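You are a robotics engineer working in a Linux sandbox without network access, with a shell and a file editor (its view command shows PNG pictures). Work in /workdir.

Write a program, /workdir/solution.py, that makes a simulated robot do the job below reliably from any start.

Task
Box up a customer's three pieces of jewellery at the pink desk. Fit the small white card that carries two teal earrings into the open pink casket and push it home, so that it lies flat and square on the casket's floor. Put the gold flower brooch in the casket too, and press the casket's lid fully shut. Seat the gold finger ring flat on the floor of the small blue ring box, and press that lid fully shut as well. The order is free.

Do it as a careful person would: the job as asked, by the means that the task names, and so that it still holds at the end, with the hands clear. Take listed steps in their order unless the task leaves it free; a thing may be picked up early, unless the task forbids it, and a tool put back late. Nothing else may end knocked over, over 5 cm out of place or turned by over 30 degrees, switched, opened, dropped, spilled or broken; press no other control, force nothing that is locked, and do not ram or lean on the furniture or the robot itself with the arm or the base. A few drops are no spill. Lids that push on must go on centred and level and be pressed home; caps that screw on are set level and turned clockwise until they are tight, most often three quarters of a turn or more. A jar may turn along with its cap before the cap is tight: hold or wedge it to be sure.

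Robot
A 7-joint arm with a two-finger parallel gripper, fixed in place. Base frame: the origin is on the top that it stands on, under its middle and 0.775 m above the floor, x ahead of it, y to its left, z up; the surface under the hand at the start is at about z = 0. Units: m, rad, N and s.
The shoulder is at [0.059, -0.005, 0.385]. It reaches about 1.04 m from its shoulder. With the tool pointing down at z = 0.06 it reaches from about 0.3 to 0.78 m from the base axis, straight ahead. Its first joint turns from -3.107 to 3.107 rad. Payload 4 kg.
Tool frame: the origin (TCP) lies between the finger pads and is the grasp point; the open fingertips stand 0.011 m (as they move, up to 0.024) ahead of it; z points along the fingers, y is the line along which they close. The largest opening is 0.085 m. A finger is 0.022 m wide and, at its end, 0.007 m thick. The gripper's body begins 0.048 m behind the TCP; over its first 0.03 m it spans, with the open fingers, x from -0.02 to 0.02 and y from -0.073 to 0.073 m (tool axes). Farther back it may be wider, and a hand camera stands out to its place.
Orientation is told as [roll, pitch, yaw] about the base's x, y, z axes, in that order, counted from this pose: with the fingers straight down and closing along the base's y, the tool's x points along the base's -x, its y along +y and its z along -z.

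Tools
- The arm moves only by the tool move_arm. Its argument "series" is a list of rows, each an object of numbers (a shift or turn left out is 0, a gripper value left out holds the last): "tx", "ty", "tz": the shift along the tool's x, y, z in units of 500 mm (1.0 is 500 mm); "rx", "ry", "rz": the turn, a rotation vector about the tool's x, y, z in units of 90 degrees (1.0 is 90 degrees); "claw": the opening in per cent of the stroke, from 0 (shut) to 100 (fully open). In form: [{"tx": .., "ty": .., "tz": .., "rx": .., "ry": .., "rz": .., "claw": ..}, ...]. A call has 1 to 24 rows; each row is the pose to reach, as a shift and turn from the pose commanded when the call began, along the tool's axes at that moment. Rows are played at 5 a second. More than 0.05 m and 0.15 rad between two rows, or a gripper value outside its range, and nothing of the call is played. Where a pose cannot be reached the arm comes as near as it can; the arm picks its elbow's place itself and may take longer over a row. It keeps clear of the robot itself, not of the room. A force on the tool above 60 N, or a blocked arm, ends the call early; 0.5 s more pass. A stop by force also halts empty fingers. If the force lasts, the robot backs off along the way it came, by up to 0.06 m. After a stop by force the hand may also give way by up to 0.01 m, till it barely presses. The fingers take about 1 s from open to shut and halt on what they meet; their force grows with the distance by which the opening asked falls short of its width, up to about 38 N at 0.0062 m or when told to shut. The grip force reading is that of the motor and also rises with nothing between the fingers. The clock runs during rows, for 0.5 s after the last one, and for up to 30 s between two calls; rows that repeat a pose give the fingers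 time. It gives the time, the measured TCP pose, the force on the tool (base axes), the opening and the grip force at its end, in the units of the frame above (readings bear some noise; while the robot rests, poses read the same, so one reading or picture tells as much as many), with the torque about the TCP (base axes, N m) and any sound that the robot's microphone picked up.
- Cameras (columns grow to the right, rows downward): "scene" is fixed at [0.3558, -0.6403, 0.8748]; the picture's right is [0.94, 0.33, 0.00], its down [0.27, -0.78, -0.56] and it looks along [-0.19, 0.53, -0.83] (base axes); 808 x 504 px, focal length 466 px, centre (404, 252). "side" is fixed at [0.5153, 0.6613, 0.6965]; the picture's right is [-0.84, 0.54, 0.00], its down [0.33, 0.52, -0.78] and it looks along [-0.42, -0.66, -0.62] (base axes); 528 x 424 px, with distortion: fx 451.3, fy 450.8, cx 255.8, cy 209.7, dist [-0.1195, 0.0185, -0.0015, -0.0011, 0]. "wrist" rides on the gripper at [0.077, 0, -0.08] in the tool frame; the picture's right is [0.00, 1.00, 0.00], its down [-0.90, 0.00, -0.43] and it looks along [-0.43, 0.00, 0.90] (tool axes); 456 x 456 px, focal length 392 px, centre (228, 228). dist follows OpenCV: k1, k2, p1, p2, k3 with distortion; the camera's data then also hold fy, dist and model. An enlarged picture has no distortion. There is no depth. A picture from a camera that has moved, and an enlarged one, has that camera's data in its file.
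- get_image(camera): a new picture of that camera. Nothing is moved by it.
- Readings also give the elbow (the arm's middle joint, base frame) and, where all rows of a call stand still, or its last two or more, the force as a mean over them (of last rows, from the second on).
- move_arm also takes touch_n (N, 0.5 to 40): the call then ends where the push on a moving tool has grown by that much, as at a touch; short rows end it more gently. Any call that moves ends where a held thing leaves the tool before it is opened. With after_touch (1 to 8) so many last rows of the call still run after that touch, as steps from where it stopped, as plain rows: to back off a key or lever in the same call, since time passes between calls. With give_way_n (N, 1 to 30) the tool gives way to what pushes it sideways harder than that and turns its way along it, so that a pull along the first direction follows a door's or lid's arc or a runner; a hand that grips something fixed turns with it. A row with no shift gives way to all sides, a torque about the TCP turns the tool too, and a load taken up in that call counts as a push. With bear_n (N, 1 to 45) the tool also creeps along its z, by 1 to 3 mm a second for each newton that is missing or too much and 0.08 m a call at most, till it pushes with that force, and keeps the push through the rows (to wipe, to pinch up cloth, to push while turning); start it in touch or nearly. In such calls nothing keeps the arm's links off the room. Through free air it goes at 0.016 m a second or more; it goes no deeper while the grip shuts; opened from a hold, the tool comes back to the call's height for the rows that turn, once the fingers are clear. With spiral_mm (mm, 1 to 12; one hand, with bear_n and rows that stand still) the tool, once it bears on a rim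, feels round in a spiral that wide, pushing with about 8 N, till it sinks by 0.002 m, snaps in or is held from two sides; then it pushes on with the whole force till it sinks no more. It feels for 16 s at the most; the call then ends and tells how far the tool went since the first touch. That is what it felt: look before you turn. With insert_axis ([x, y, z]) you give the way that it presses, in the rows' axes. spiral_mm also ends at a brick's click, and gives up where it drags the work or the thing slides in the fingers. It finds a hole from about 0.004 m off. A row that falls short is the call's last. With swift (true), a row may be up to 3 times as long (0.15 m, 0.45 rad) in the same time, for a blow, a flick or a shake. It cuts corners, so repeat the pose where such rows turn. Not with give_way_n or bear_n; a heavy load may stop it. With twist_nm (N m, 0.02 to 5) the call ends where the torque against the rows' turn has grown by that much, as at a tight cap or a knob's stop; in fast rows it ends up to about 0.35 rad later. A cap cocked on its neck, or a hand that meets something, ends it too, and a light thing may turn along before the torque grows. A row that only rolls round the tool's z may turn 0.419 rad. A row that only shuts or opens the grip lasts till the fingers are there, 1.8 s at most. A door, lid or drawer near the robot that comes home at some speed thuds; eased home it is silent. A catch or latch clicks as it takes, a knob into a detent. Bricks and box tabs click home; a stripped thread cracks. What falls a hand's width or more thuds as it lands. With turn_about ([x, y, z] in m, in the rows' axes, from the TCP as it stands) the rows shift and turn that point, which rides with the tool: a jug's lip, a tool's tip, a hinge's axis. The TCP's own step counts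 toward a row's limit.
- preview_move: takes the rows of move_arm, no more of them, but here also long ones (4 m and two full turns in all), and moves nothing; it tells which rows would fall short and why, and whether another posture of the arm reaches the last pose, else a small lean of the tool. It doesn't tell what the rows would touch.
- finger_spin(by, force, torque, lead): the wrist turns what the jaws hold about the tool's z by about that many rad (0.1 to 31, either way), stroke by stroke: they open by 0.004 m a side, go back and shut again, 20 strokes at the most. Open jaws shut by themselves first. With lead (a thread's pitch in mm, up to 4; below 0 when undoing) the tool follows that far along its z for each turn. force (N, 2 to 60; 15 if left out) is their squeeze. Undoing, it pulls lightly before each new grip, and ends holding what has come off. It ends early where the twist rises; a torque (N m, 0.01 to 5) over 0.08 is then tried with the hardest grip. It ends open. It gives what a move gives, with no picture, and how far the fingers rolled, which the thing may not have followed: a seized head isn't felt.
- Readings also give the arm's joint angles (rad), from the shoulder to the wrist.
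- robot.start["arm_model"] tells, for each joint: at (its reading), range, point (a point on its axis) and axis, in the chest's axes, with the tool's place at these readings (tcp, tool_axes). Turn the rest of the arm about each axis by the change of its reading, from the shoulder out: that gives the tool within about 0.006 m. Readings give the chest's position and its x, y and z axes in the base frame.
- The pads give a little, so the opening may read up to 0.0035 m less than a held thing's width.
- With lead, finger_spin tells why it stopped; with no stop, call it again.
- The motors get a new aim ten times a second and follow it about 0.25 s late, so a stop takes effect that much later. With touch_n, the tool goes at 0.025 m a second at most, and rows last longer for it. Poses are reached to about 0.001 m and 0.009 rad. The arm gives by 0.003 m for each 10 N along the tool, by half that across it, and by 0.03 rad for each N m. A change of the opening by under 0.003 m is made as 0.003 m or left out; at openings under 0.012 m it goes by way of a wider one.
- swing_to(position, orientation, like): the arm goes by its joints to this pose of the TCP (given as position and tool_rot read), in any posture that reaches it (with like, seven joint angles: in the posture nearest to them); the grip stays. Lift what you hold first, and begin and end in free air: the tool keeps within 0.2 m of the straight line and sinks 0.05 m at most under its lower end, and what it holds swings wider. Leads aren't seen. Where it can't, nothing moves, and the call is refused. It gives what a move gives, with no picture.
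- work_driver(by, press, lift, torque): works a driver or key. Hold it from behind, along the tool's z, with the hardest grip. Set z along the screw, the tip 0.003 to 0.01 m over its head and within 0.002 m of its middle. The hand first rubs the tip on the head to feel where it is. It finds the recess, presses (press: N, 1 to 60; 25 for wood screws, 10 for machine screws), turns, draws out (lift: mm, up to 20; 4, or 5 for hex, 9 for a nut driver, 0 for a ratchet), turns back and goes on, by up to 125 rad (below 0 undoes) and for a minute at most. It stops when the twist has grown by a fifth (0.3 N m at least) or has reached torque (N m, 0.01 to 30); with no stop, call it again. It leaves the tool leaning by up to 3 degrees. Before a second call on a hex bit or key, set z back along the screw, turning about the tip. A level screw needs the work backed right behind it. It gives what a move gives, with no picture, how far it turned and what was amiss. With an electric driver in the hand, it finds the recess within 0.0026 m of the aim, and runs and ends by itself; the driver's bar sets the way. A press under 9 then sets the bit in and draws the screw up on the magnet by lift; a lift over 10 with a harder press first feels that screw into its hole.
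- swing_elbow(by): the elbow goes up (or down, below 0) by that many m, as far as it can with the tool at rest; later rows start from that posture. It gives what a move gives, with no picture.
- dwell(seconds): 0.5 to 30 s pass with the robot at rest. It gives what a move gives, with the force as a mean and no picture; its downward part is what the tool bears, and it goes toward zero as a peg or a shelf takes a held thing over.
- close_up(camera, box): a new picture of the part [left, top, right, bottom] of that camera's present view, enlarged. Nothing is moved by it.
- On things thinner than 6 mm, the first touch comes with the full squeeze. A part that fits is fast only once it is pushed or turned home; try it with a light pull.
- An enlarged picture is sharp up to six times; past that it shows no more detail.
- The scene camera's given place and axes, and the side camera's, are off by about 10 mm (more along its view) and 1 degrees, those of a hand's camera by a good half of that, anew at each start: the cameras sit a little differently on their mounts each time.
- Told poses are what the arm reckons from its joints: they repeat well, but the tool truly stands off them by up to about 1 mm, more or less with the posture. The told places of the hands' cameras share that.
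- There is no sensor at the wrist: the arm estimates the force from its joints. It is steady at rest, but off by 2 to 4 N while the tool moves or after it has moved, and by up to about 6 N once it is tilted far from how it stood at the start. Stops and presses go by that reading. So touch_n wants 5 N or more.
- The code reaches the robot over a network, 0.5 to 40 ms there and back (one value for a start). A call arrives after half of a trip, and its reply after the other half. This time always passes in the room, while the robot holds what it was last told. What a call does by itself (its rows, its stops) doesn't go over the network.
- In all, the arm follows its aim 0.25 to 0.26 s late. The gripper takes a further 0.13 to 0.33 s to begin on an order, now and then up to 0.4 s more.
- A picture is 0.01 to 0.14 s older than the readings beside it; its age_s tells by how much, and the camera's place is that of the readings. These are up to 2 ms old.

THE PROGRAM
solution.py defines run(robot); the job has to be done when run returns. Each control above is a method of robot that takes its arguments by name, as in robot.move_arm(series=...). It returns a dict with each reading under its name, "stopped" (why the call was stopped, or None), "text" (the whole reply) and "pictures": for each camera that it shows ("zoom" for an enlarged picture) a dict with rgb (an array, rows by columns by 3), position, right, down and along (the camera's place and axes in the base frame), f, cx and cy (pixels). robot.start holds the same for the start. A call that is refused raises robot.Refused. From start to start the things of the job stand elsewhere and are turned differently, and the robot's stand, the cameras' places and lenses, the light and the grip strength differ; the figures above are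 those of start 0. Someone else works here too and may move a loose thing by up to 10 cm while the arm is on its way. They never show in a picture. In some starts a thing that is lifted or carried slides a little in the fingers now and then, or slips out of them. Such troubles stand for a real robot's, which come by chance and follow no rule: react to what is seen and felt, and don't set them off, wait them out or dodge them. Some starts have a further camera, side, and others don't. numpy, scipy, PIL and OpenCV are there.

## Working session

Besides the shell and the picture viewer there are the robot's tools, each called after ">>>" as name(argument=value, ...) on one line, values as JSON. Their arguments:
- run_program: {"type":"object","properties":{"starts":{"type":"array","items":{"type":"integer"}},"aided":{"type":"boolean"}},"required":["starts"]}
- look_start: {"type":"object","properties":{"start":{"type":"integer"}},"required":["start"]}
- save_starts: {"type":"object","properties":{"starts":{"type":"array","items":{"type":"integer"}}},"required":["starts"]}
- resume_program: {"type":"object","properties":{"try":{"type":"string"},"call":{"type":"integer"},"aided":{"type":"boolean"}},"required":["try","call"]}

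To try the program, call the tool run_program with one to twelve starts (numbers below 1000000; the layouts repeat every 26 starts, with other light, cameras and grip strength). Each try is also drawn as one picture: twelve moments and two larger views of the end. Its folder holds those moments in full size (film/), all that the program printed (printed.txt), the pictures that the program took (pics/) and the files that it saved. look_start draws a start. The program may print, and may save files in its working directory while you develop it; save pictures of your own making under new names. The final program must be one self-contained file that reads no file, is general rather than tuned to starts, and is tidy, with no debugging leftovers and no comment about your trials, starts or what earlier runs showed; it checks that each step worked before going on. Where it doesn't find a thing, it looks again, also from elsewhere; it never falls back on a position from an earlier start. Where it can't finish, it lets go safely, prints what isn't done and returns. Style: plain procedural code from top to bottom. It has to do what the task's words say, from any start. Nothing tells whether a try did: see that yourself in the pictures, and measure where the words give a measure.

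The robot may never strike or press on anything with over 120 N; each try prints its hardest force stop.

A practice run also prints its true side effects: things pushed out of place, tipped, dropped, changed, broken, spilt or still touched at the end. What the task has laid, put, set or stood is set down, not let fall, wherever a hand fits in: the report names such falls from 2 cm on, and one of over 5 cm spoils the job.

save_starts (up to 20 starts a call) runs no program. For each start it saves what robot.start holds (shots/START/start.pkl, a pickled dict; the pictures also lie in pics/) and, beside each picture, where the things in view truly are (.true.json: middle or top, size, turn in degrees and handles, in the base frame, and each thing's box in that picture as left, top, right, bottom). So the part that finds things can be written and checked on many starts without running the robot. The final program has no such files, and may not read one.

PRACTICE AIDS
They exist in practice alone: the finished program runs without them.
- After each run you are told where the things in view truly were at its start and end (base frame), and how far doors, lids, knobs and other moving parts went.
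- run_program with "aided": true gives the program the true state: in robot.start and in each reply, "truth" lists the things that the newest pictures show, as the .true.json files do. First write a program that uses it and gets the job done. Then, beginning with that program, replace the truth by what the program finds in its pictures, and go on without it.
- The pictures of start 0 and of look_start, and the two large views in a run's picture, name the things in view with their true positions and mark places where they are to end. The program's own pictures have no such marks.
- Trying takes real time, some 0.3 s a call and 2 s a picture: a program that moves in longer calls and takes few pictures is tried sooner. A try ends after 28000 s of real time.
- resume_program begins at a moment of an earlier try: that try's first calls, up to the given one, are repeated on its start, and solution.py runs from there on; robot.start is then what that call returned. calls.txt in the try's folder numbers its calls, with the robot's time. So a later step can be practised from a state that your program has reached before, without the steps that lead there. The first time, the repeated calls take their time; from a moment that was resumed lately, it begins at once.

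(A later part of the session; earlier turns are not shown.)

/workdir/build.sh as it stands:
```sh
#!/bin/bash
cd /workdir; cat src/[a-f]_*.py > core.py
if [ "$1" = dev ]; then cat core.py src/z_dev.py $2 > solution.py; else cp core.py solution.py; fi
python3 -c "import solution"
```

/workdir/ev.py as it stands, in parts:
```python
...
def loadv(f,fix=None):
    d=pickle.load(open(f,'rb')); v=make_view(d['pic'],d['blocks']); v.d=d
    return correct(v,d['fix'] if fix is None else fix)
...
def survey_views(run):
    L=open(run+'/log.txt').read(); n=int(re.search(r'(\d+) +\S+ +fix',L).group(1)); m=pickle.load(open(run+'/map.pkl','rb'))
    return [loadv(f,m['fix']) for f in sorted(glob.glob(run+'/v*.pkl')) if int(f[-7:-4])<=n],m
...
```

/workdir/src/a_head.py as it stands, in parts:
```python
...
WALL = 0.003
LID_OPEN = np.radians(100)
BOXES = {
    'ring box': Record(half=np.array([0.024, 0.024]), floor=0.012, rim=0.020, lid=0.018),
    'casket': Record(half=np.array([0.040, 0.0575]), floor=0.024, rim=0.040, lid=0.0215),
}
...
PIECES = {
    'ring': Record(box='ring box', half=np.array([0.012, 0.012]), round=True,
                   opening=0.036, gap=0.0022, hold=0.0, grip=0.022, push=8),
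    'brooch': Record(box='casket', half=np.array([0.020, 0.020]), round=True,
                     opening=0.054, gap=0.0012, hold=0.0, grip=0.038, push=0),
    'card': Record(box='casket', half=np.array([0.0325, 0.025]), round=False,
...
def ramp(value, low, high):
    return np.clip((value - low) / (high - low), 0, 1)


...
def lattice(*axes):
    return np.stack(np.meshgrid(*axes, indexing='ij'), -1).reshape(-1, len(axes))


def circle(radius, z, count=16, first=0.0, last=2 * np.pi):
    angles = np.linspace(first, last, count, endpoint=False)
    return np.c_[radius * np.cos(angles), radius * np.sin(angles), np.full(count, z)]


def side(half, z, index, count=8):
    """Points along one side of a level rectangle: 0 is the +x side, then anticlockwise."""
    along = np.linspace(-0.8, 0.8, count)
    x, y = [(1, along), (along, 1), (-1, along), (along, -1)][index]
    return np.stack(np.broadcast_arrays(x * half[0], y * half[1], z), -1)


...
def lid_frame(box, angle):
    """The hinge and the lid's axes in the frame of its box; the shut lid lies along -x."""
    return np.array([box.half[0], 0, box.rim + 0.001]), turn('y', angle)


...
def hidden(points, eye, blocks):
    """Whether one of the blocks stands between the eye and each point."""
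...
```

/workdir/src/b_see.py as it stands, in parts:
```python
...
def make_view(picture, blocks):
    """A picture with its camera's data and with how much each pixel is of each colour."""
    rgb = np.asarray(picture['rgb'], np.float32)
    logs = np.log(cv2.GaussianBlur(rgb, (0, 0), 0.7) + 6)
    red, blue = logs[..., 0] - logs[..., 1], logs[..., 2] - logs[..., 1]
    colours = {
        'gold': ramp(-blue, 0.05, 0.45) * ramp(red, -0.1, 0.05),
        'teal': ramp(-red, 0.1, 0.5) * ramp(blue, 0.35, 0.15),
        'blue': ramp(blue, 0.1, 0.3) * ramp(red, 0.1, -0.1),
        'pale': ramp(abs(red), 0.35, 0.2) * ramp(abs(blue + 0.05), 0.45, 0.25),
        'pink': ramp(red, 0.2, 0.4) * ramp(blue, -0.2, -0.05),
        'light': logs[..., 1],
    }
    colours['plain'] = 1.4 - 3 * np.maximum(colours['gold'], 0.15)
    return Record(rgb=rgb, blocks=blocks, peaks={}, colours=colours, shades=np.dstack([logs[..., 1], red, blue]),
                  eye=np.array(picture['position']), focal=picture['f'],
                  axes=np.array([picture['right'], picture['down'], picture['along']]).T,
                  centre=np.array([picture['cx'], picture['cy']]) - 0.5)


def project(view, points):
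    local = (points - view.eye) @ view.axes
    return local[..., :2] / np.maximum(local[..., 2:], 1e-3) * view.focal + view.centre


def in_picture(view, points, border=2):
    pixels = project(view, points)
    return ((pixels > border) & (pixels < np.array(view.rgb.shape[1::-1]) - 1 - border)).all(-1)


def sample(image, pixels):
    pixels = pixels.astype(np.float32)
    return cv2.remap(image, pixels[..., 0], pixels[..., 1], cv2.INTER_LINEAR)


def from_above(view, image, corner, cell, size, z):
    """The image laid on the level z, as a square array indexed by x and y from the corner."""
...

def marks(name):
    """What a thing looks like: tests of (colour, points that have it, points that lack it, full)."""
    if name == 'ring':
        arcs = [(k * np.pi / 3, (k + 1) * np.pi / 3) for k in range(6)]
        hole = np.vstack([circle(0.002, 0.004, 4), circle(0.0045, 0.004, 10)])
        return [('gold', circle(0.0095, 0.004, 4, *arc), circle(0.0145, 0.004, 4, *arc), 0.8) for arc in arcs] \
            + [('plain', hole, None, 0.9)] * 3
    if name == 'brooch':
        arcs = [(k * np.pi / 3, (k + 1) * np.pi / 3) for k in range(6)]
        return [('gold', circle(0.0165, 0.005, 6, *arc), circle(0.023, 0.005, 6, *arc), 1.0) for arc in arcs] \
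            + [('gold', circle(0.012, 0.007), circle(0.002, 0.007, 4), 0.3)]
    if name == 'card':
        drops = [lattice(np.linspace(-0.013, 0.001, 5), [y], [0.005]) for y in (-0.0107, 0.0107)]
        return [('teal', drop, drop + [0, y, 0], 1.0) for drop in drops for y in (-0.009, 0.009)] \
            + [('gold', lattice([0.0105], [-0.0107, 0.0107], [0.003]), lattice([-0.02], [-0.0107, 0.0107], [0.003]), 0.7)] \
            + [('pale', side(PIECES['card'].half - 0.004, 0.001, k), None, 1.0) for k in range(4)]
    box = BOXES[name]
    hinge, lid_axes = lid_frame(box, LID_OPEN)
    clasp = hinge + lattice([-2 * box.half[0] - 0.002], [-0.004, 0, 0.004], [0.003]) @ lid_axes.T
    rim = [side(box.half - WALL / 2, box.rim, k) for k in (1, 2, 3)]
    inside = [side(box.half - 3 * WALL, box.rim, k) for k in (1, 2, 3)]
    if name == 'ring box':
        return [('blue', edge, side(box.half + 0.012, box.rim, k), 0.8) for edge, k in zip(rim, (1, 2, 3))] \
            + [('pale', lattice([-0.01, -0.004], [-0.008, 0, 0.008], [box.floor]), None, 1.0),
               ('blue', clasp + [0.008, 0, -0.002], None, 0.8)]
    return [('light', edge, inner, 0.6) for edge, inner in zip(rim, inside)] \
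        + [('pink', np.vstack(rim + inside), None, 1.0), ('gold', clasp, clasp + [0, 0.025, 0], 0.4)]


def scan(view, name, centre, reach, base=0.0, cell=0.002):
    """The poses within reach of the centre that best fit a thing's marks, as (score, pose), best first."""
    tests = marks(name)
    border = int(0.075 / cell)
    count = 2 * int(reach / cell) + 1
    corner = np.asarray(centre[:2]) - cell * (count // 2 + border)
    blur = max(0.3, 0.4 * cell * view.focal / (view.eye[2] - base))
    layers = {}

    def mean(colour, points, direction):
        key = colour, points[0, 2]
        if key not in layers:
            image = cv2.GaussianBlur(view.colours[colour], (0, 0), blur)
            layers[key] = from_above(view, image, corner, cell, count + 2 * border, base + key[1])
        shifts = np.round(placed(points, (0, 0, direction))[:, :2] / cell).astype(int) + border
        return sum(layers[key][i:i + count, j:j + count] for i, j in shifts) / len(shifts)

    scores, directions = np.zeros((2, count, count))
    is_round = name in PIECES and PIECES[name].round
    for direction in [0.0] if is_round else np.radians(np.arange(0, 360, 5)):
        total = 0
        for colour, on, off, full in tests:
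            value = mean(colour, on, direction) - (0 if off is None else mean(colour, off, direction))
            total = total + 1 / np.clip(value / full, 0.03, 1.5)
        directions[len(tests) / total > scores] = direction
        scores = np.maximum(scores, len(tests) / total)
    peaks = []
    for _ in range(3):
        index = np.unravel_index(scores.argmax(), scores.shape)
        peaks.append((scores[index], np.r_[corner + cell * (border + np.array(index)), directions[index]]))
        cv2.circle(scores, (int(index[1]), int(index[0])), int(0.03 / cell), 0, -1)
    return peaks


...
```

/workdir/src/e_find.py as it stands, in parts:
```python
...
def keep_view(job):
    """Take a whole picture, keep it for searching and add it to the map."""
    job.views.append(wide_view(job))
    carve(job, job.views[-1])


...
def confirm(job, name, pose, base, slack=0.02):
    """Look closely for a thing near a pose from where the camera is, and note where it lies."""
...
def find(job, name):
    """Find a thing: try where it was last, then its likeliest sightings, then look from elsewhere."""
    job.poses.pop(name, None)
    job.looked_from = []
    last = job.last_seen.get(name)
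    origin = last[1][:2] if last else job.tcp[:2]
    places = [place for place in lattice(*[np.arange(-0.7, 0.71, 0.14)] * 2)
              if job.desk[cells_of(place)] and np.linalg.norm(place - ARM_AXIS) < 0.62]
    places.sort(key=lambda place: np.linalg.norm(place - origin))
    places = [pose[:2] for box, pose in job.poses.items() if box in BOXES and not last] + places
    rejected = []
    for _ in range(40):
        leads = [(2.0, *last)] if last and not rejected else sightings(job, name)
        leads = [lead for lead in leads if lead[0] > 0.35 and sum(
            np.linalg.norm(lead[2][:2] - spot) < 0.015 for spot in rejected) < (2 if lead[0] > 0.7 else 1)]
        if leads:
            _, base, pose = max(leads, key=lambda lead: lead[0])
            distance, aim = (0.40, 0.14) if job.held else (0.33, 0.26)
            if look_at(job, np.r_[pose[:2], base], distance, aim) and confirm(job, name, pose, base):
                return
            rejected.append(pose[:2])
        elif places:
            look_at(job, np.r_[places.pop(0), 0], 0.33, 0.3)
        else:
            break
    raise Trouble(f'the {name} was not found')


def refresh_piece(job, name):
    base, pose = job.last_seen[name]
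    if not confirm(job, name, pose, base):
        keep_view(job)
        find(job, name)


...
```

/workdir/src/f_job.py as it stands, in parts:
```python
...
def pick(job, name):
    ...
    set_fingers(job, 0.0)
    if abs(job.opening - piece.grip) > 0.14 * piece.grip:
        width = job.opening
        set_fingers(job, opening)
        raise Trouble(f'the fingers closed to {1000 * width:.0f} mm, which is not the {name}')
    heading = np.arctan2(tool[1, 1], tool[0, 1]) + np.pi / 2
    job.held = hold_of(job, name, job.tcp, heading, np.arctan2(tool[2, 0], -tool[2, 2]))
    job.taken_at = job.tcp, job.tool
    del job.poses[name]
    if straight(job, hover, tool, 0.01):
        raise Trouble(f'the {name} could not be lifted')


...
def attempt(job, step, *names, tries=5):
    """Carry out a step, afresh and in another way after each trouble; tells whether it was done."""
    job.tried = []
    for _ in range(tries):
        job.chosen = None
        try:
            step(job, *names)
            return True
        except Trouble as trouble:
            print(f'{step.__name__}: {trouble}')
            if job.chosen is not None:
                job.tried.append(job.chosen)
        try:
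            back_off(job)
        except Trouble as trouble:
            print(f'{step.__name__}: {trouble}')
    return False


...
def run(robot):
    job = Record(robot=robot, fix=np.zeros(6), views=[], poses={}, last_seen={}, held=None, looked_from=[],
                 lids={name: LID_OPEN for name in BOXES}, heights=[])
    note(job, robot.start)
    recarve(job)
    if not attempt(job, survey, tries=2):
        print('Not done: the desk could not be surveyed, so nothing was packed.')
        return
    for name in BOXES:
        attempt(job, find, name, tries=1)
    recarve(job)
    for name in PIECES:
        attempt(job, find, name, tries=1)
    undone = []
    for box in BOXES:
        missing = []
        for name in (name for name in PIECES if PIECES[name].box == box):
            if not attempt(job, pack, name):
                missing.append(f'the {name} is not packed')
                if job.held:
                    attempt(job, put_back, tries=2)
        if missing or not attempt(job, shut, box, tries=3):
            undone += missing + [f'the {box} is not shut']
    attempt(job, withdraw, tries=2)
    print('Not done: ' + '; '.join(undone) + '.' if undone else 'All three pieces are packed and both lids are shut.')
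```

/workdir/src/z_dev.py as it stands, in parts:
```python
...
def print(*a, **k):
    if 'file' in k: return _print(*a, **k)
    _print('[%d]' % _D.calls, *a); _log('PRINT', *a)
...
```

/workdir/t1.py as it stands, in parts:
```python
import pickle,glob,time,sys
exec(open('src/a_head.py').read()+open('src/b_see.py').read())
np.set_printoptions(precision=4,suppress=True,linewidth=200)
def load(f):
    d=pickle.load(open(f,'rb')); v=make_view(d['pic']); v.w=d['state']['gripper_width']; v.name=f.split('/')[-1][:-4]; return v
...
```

View /workdir/v/a.png

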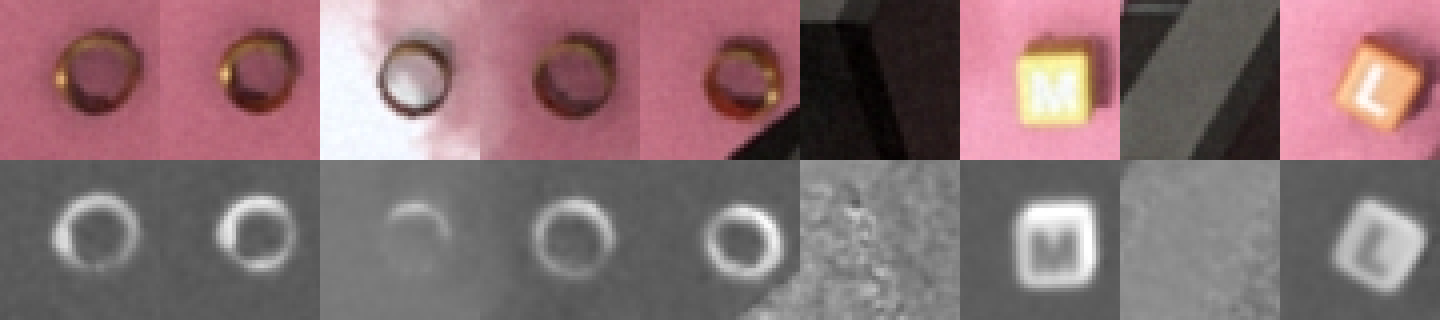

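```bash
cd /workdir; python3 - <<'E'
s=open('src/b_see.py').read()
s=s.replace("""    }
    colours['plain'] = 1.4 - 3 * np.maximum(colours['gold'], 0.15)
""","""        'warm': -blue,
        'brass': -blue - 0.5 * logs[..., 1],
    }
""")
s=s.replace("""        'pink': ramp(red, 0.2, 0.4) * ramp(blue, -0.2, -0.05),
""","""        'pink': ramp(red, 0.2, 0.4) * ramp(blue, -0.2, -0.05),
        'wine': ramp(red, 0.45, 0.65) * ramp(blue, -0.1, 0.0),
""")
a=s.index("def marks"); b=s.index("def scan")
s=s[:a]+'''def marks(name):
    """What a thing looks like: tests, each a colour and weighted sets of points that add up to about 1."""
    arcs = [(k * np.pi / 3, (k + 1) * np.pi / 3) for k in range(6)]
    if name == 'ring':
        def band(radius, arc=(0, 2 * np.pi)):
            return circle(radius, 0.004, round(4 * (arc[1] - arc[0])), *arc)
        return [('brass', (2.6, band(0.0095, arc)), (-1.3, band(0.0145, arc)), (-1.3, band(0.004, arc))) for arc in arcs] \\
            + [('warm', (6, band(0.0095)), (-6, band(0.0145))),
               ('warm', (8, band(0.0095)), (9, band(0.0145)), (-11, band(0.0045)), (-6, band(0.002)))]
    if name == 'brooch':
        return [('gold', (1.1, circle(0.0165, 0.005, 6, *arc)), (-1.1, circle(0.023, 0.005, 6, *arc))) for arc in arcs] \\
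            + [('gold', (1.2, circle(0.010, 0.007)))]
    if name == 'card':
        drops = [lattice(np.linspace(-0.013, 0.001, 5), [y], [0.005]) for y in (-0.0107, 0.0107)]
        studs = lattice([0.0105], [-0.0107, 0.0107], [0.003])
        return [('teal', (1.1, drop), (-1.1, drop + [0, y, 0])) for drop in drops for y in (-0.009, 0.009)] \\
            + [('gold', (1.7, studs), (-1.7, studs - [0.03, 0, 0]))] \\
            + [('pale', (1.0, side(PIECES[name].half - 0.004, 0.001, k))) for k in range(4)]
    box = BOXES[name]
    hinge, lid_axes = lid_frame(box, LID_OPEN)
    clasp = hinge + lattice([-2 * box.half[0] - 0.002], [-0.004, 0, 0.004], [0.003]) @ lid_axes.T
    beside = np.vstack([clasp + [0, y, 0] for y in (-0.018, 0.018)])
    tests = [('gold', (2.0, clasp), (-2.0, beside))]
    for k in (1, 2, 3):
        rim = side(box.half - WALL / 2, box.rim, k)
        if name == 'ring box':
            tests.append(('blue', (1.3, rim), (-1.3, side(box.half + 0.012, box.rim, k))))
        else:
            within = side(box.half - 3 * WALL, box.rim, k)
            tests += [('light', (1.6, rim), (-1.6, within)), ('wine', (1.1, side(box.half - 6 * WALL, box.rim, k)))]
    if name == 'ring box':
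        tests += [('pale', (1.0, lattice([-0.013, -0.004], [-0.013, 0, 0.013], [box.floor]))), ('blue', (1.2, beside))]
    return tests


'''+s[b:]
s=s.replace("""        for colour, on, off, full in tests:
            value = mean(colour, on, direction) - (0 if off is None else mean(colour, off, direction))
            total = total + 1 / np.clip(value / full, 0.03, 1.5)
""","""        for colour, *terms in tests:
            value = sum(weight * mean(colour, points, direction) for weight, points in terms)
            total = total + 1 / np.maximum(value, 0.03)
""")
s=s.replace("""    scores, directions = np.zeros((2, count, count))
""","""    scores, directions = np.zeros((2, count, count))
""")
s=s.replace("""    peaks = []
    for _ in range(3):""","""    whole = from_above(view, np.ones_like(view.colours['pale']), corner + cell * border, cell, count, base)
    scores *= ndimage.minimum_filter(whole, int(0.03 / cell), mode='nearest') > 0.9
    peaks = []
    for _ in range(3):""")
open('src/b_see.py','w').write(s)
E
./build.sh dev; python3 ev.py 008; python3 - <<'E'
from ev import *
for c,p in ((35,(.41,.05)),(46,(.408,.051)),(81,(.4547,.0269))):
    print(scan(loadv('runs/008_start10/v%03d.pkl'%c),'ring',p,0.02,0,0.0004)[0])
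for s,p in ((5,(.446,-.231)),(1,(.023,-.313))):
    print(scan(make_view(pickle.load(open('runs/006_start%d/ring1.pkl'%s,'rb'))['pic'],[]),'ring',p,0.02,0,0.0004)[0])
for c,n,p in ((29,'ring box',(.403,-.191)),(32,'casket',(.283,-.099)),(38,'brooch',(.294,.181))):
    print(n,scan(loadv('runs/008_start10/v%03d.pkl'%c),n,p,0.02,0,0.001)[0])
E
```

```text
008_start10 n=12 | ring 1.08 0.98 / 2.05(0.3, 0.18) | ooch 0.97 0.95 / 0.08 | card 0.86 0.83 / 0.19 | sket 0.94 0.64 / 0.61(0.26, -0.12) |  box 0.90 0.77 / 0.32
(np.float64(1.5408039093017578), array([0.41 , 0.049, 0.   ]))
(np.float64(1.2226766347885132), array([0.408, 0.051, 0.   ]))
(np.float64(1.1122263669967651), array([0.455, 0.026, 0.   ]))
(np.float64(1.7918014526367188), array([ 0.443, -0.237,  0.   ]))
(np.float64(2.3395485877990723), array([ 0.022, -0.31 ,  0.   ]))
ring box (np.float64(1.2892138957977295), array([ 0.402, -0.191,  5.498]))
casket (np.float64(1.5163888931274414), array([ 0.282, -0.098,  0.785]))
brooch (np.float64(0.8458060622215271), array([0.294, 0.18 , 0.   ]))
```

```bash
cd /workdir; python3 - <<'E'
s=open('src/b_see.py').read()
s=s.replace("""               ('warm', (8, band(0.0095)), (9, band(0.0145)), (-11, band(0.0045)), (-6, band(0.002)))]""","""               ('warm', (9, band(0.0095)), (9, band(0.0145)), (-18, band(0.0058))),
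               ('plain', (1, band(0.0155)))]""")
s=s.replace("""        'brass': -blue - 0.5 * logs[..., 1],
""","""        'plain': 1 - 2.5 * ramp(-blue, 0.25, 0.5),
        'brass': -blue - 0.5 * logs[..., 1],
""")
s=s.replace("total = total + 1 / np.maximum(value, 0.03)","total = total + 1 / np.clip(value, 0.03, 3) + 0.15")
open('src/b_see.py','w').write(s)
E
./build.sh dev; python3 ev.py 008; cat > t4.py <<'E'
from ev import *
for c,p in ((35,(.41,.05)),(46,(.408,.051)),(81,(.4547,.0269)),(38,(.294,.181))):
    print(scan(loadv('runs/008_start10/v%03d.pkl'%c),'ring',p,0.02,0,0.0004)[0])
for s,p in ((5,(.446,-.231)),(1,(.023,-.313))):
    print(scan(make_view(pickle.load(open('runs/006_start%d/ring1.pkl'%s,'rb'))['pic'],[]),'ring',p,0.02,0,0.0004)[0])
for c,n,p in ((29,'ring box',(.403,-.191)),(32,'casket',(.283,-.099)),(38,'brooch',(.294,.181))):
    print(n,scan(loadv('runs/008_start10/v%03d.pkl'%c),n,p,0.02,0,0.001)[0])
E
python3 t4.py
```

```text
008_start10 n=12 | ring 0.70 0.65 / 0.33 | ooch 0.85 0.83 / 0.08 | card 0.76 0.74 / 0.19 | sket 0.82 0.59 / 0.56(0.26, -0.12) |  box 0.79 0.69 / 0.30
(np.float64(1.1890087127685547), array([0.41 , 0.049, 0.   ]))
(np.float64(1.0259450674057007), array([0.408, 0.051, 0.   ]))
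(np.float64(1.01542329788208), array([0.455, 0.026, 0.   ]))
(np.float64(0.21038223803043365), array([0.291, 0.181, 0.   ]))
(np.float64(1.282341718673706), array([ 0.443, -0.237,  0.   ]))
(np.float64(1.4940011501312256), array([ 0.022, -0.31 ,  0.   ]))
ring box (np.float64(1.0803025960922241), array([ 0.402, -0.191,  5.498]))
casket (np.float64(1.2181276082992554), array([ 0.282, -0.098,  0.785]))
brooch (np.float64(0.7505794763565063), array([0.294, 0.18 , 0.   ]))
```

```bash
cd /workdir; cat > t5.py <<'E'
from ev import *
def prof(v,p,tag):
    p=scan(v,'ring',p,0.01,0,0.0004)[0][1]
    R=(0.002,0.004,0.0055,0.007,0.0095,0.0125,0.0145)
    a=np.array([sample(v.shades,project(v,circle(r,0.004,24)+[*p[:2],0])[None])[0].mean(0) for r in R])
    print(tag,'warm',(-a[:,2]+a[-1,2]).round(2),'out %.2f'%-a[-1,2],'light',(a[:,0]-a[-1,0]).round(2))
for c,p in ((35,(.41,.05)),(46,(.408,.051)),(81,(.4547,.0269))): prof(loadv('runs/008_start10/v%03d.pkl'%c),p,'die ')
for s,p in ((5,(.443,-.236)),(1,(.023,-.311))): prof(make_view(pickle.load(open('runs/006_start%d/ring1.pkl'%s,'rb'))['pic'],[]),p,'ring')
V,m=survey_views('runs/008_start10')
for P in ((.263,-.226,0.004),(.41,.05,0.004),(.4547,.0269,.004)):
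    for v in V:
        if in_picture(v,np.array(P),20) and not hidden(np.array([P]),v.eye,v.blocks)[0]: prof(v,P,'sv ring' if P[1]<0 else 'sv die ')
E
python3 t5.py
```

```text
die  warm [0.25 0.36 0.3  0.51 0.81 0.2  0.  ] out -0.14 light [ 0.75  0.71  0.74  0.67  0.53 -0.16  0.  ]
die  warm [0.29 0.33 0.26 0.49 0.75 0.32 0.  ] out -0.10 light [0.75 0.68 0.72 0.69 0.65 0.13 0.  ]
die  warm [0.24 0.16 0.16 0.24 0.45 0.06 0.  ] out -0.04 light [ 0.35  0.48  0.49  0.36 -0.   -0.04  0.  ]
ring warm [-0.03 -0.   -0.01 -0.01  0.67 -0.    0.  ] out -0.13 light [-0.74 -0.5  -0.47 -0.51 -0.05 -0.14  0.  ]
ring warm [ 0.   -0.    0.    0.03  0.71  0.    0.  ] out -0.08 light [-0.17 -0.23 -0.37 -0.76 -0.37 -0.09  0.  ]
sv ring warm [-0.01 -0.01  0.03  0.16  0.29  0.03  0.  ] out -0.14 light [-0.24 -0.26 -0.32 -0.39 -0.4  -0.08  0.  ]
sv ring warm [-0.    0.01  0.08  0.23  0.34  0.04  0.  ] out -0.14 light [-0.23 -0.25 -0.34 -0.45 -0.47 -0.1   0.  ]
sv ring warm [0.02 0.02 0.02 0.05 0.09 0.01 0.  ] out -0.04 light [-0.01 -0.02 -0.06 -0.22 -0.57 -0.05  0.  ]
sv ring warm [-0.    0.01  0.03  0.13  0.24  0.02  0.  ] out -0.13 light [-0.24 -0.28 -0.34 -0.41 -0.51 -0.1   0.  ]
sv ring warm [-0.02  0.01  0.11  0.29  0.36  0.03  0.  ] out -0.13 light [-0.14 -0.19 -0.28 -0.37 -0.4  -0.03  0.  ]
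sv die  warm [0.1  0.12 0.18 0.29 0.41 0.17 0.  ] out -0.04 light [0.63 0.63 0.63 0.61 0.46 0.07 0.  ]
sv die  warm [0.14 0.15 0.19 0.3  0.46 0.15 0.  ] out -0.09 light [0.55 0.55 0.55 0.53 0.38 0.01 0.  ]
sv die  warm [0.06 0.1  0.16 0.27 0.4  0.17 0.  ] out 0.00 light [0.56 0.55 0.55 0.54 0.43 0.08 0.  ]
sv die  warm [0.31 0.28 0.29 0.34 0.39 0.11 0.  ] out -0.13 light [ 0.54  0.58  0.57  0.51  0.24 -0.05  0.  ]
sv die  warm [0.28 0.24 0.25 0.31 0.36 0.09 0.  ] out -0.12 light [ 0.53  0.58  0.57  0.49  0.19 -0.1   0.  ]
sv die  warm [0.17 0.29 0.36 0.4  0.45 0.19 0.  ] out -0.08 light [ 0.62  0.48  0.43  0.38  0.15 -0.06  0.  ]
```

```bash
cd /workdir; python3 - <<'E'
s=open('src/b_see.py').read()
a=s.index("def marks"); b=s.index("    if name == 'brooch'")
s=s[:a]+'''def marks(name):
    """What a thing looks like: tests, each a colour, a constant and weighted sets of points.

    A test comes to about 1 on the thing and to 0 or less elsewhere.
    """
    arcs = [(k * np.pi / 3, (k + 1) * np.pi / 3) for k in range(6)]
    if name == 'ring':
        band, hole, outside = (circle(radius, 0.004) for radius in (0.0095, 0.003, 0.014))
        return [('brass', 0, (2.6, circle(0.0095, 0.004, 4, *arc)), (-1.3, circle(0.014, 0.004, 4, *arc)),
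                 (-1.3, circle(0.004, 0.004, 4, *arc))) for arc in arcs] \\
            + [('warm', 0, (6, band), (-6, outside)), ('warm', 1.2, (6, outside), (-6, hole)),
               ('light', 1.1, (2.5, outside), (-2.5, hole)), ('gold', 1.2, (-1.5, outside))]
'''+s[b:]
a=s.index("    if name == 'brooch'"); b=s.index("def scan")
import re
body=re.sub(r"\('(gold|teal|pale|blue|light|wine)', \(",r"('\1', 0, (",s[a:b])
s=s[:a]+body+s[b:]
s=s.replace("for colour, *terms in tests:\n            value = sum(","for colour, constant, *terms in tests:\n            value = constant + sum(")
s=s.replace("        'plain': 1 - 2.5 * ramp(-blue, 0.25, 0.5),\n","").replace("1 / np.clip(value, 0.03, 3) + 0.15","1 / np.maximum(value, 0.03)")
open('src/b_see.py','w').write(s)
s=open('src/e_find.py').read()
s=s.replace("""    if not confirm(job, name, pose, base):
        keep_view(job)
        find(job, name)
""","""    if not confirm(job, name, pose, base) and name not in job.veiled:
        keep_view(job)
        find(job, name)
        if np.linalg.norm(job.poses[name][:2] - pose[:2]) < 0.005:
            job.veiled.add(name)
""").replace("def refresh_piece(job, name):\n",'''def refresh_piece(job, name):
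    """Measure a piece again from where the camera is; if it can't be seen there, find it."""
''').replace("    job.poses.pop(name, None)\n","    job.poses.pop(name, None)\n    job.veiled.discard(name)\n")
open('src/e_find.py','w').write(s)
s=open('src/f_job.py').read()
s=s.replace("looked_from=[],\n","looked_from=[], veiled=set(),\n").replace("    del job.poses[name]\n","    del job.poses[name]\n    job.veiled.discard(name)\n").replace("        job.chosen = None\n","        job.chosen = None\n        job.veiled.clear()\n")
open('src/f_job.py','w').write(s)
E
./build.sh dev; python3 ev.py 008; python3 t4.py
```

```text
008_start10 n=12 | ring 1.11 1.05 / 0.65(0.12, 0.28) | ooch 0.97 0.95 / 0.08 | card 0.86 0.83 / 0.19 | sket 0.94 0.64 / 0.61(0.26, -0.12) |  box 0.90 0.77 / 0.32
(np.float64(0.2433617264032364), array([0.415, 0.065, 0.   ]))
(np.float64(0.2205924242734909), array([0.407, 0.049, 0.   ]))
(np.float64(0.5024314522743225), array([0.455, 0.028, 0.   ]))
(np.float64(0.4828406274318695), array([0.291, 0.183, 0.   ]))
(np.float64(1.5760701894760132), array([ 0.443, -0.237,  0.   ]))
(np.float64(1.7969692945480347), array([ 0.022, -0.31 ,  0.   ]))
ring box (np.float64(1.2892138957977295), array([ 0.402, -0.191,  5.498]))
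casket (np.float64(1.5163888931274414), array([ 0.282, -0.098,  0.785]))
brooch (np.float64(0.8458060622215271), array([0.294, 0.18 , 0.   ]))
```

>>> run_program(starts=[10], aided=true)

```text
start 10: the program ran to its end; ended at 587 s after 360 calls; force stops 0; side effects: none; picture: runs/009_start10/film.png
truly, at the start (base frame, m): drop earring card middle [0.316, -0.262, 0.005], turned 145.0 degrees; pink trinket casket top [0.283, -0.099, 0.024], turned -45.0 degrees; flower brooch middle [0.294, 0.181, 0.005], turned 44.0 degrees; pink trinket casket lid middle [0.327, -0.055, 0.078], turned to 100.0 degrees (shut 0.0, open 100.0); finger ring middle [0.263, -0.226, 0.003], turned 102.0 degrees; blue ring box top [0.403, -0.191, 0.012], turned -135.0 degrees; blue ring box lid middle [0.431, -0.219, 0.043], turned to 100.0 degrees (shut 0.0, open 100.0); rose picture tile middle [0.586, -0.229, 0.14], turned -127.0 degrees; hand gel cap middle [0.569, -0.11, 0.097], turned -135.0 degrees; wire bead necklace middle [0.667, -0.097, 0.163], turned -115.0 degrees; wire bead necklace middle [0.676, -0.077, 0.172], turned -115.0 degrees; wire bead necklace middle [0.643, -0.03, 0.163], turned 155.0 degrees; owl picture tile middle [0.509, -0.306, 0.14], turned -138.0 degrees; wire bead necklace middle [0.7, -0.026, 0.181], turned 65.0 degrees; hand gel bottle middle [0.569, -0.11, 0.05], turned -135.0 degrees; wire bead necklace middle [0.733, -0.073, 0.172], turned -25.0 degrees
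truly, at the end (base frame, m): drop earring card middle [0.296, -0.111, 0.029], turned 135.0 degrees; pink trinket casket top [0.283, -0.099, 0.024], turned -45.0 degrees; flower brooch middle [0.257, -0.077, 0.029], turned 140.0 degrees; pink trinket casket lid middle [0.283, -0.099, 0.057], turned to -0.0 degrees (shut 0.0, open 100.0); finger ring middle [0.399, -0.195, 0.015], turned 76.0 degrees; blue ring box top [0.401, -0.193, 0.012], turned -135.0 degrees; blue ring box lid middle [0.4, -0.193, 0.033], turned to -0.0 degrees (shut 0.0, open 100.0); trinket casket middle [0.283, -0.099, 0.02], turned -45.0 degrees; card terminal ok key middle [0.389, -0.031, 0.02], slid to -0.0 (shut 0.0, open 0.003); ring box middle [0.401, -0.193, 0.01], turned -135.0 degrees; card terminal middle [0.442, -0.046, 0.021], turned -127.0 degrees; marker cap middle [0.497, 0.114, 0.164], turned -135.0 degrees; owl picture tile middle [0.509, -0.306, 0.14], turned -138.0 degrees; size marker middle [0.411, 0.05, 0.009], turned -85.0 degrees; hand gel cap middle [0.569, -0.11, 0.097], turned -135.0 degrees; size marker middle [0.455, 0.026, 0.009], turned -115.0 degrees
truly, parts that move: pink trinket casket lid turns from 0 (shut) to 100 (open) degrees: 100 at the start, -0 to 100 on the way, -0 at the end; blue ring box lid turns from 0 (shut) to 100 (open) degrees: 100 at the start, -0 to 100 on the way, -0 at the end; card terminal ok key slides from 0 (shut) to 3 (open) mm: -0 at the start, -0 to -0 on the way, -0 at the end; cash register seven key slides from 0 (shut) to 3 (open) mm: -0 at the start, -0 to -0 on the way, -0 at the end; cash register four key slides from 0 (shut) to 3 (open) mm: -0 at the start, -0 to -0 on the way, -0 at the end; cash register eight key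 slides from 0 (shut) to 3 (open) mm: -0 at the start, -0 to -0 on the way, -0 at the end; cash register one key slides from 0 (shut) to 3 (open) mm: -0 at the start, -0 to -0 on the way, -0 at the end; cash register two key slides from 0 (shut) to 3 (open) mm: -0 at the start, -0 to -0 on the way, -0 at the end
[75] shut: the lid of the ring box is not shut
[183] shut: the ring box was not found
[285] shut: the ring box was not found
[360] Not done: the ring box is not shut.
```

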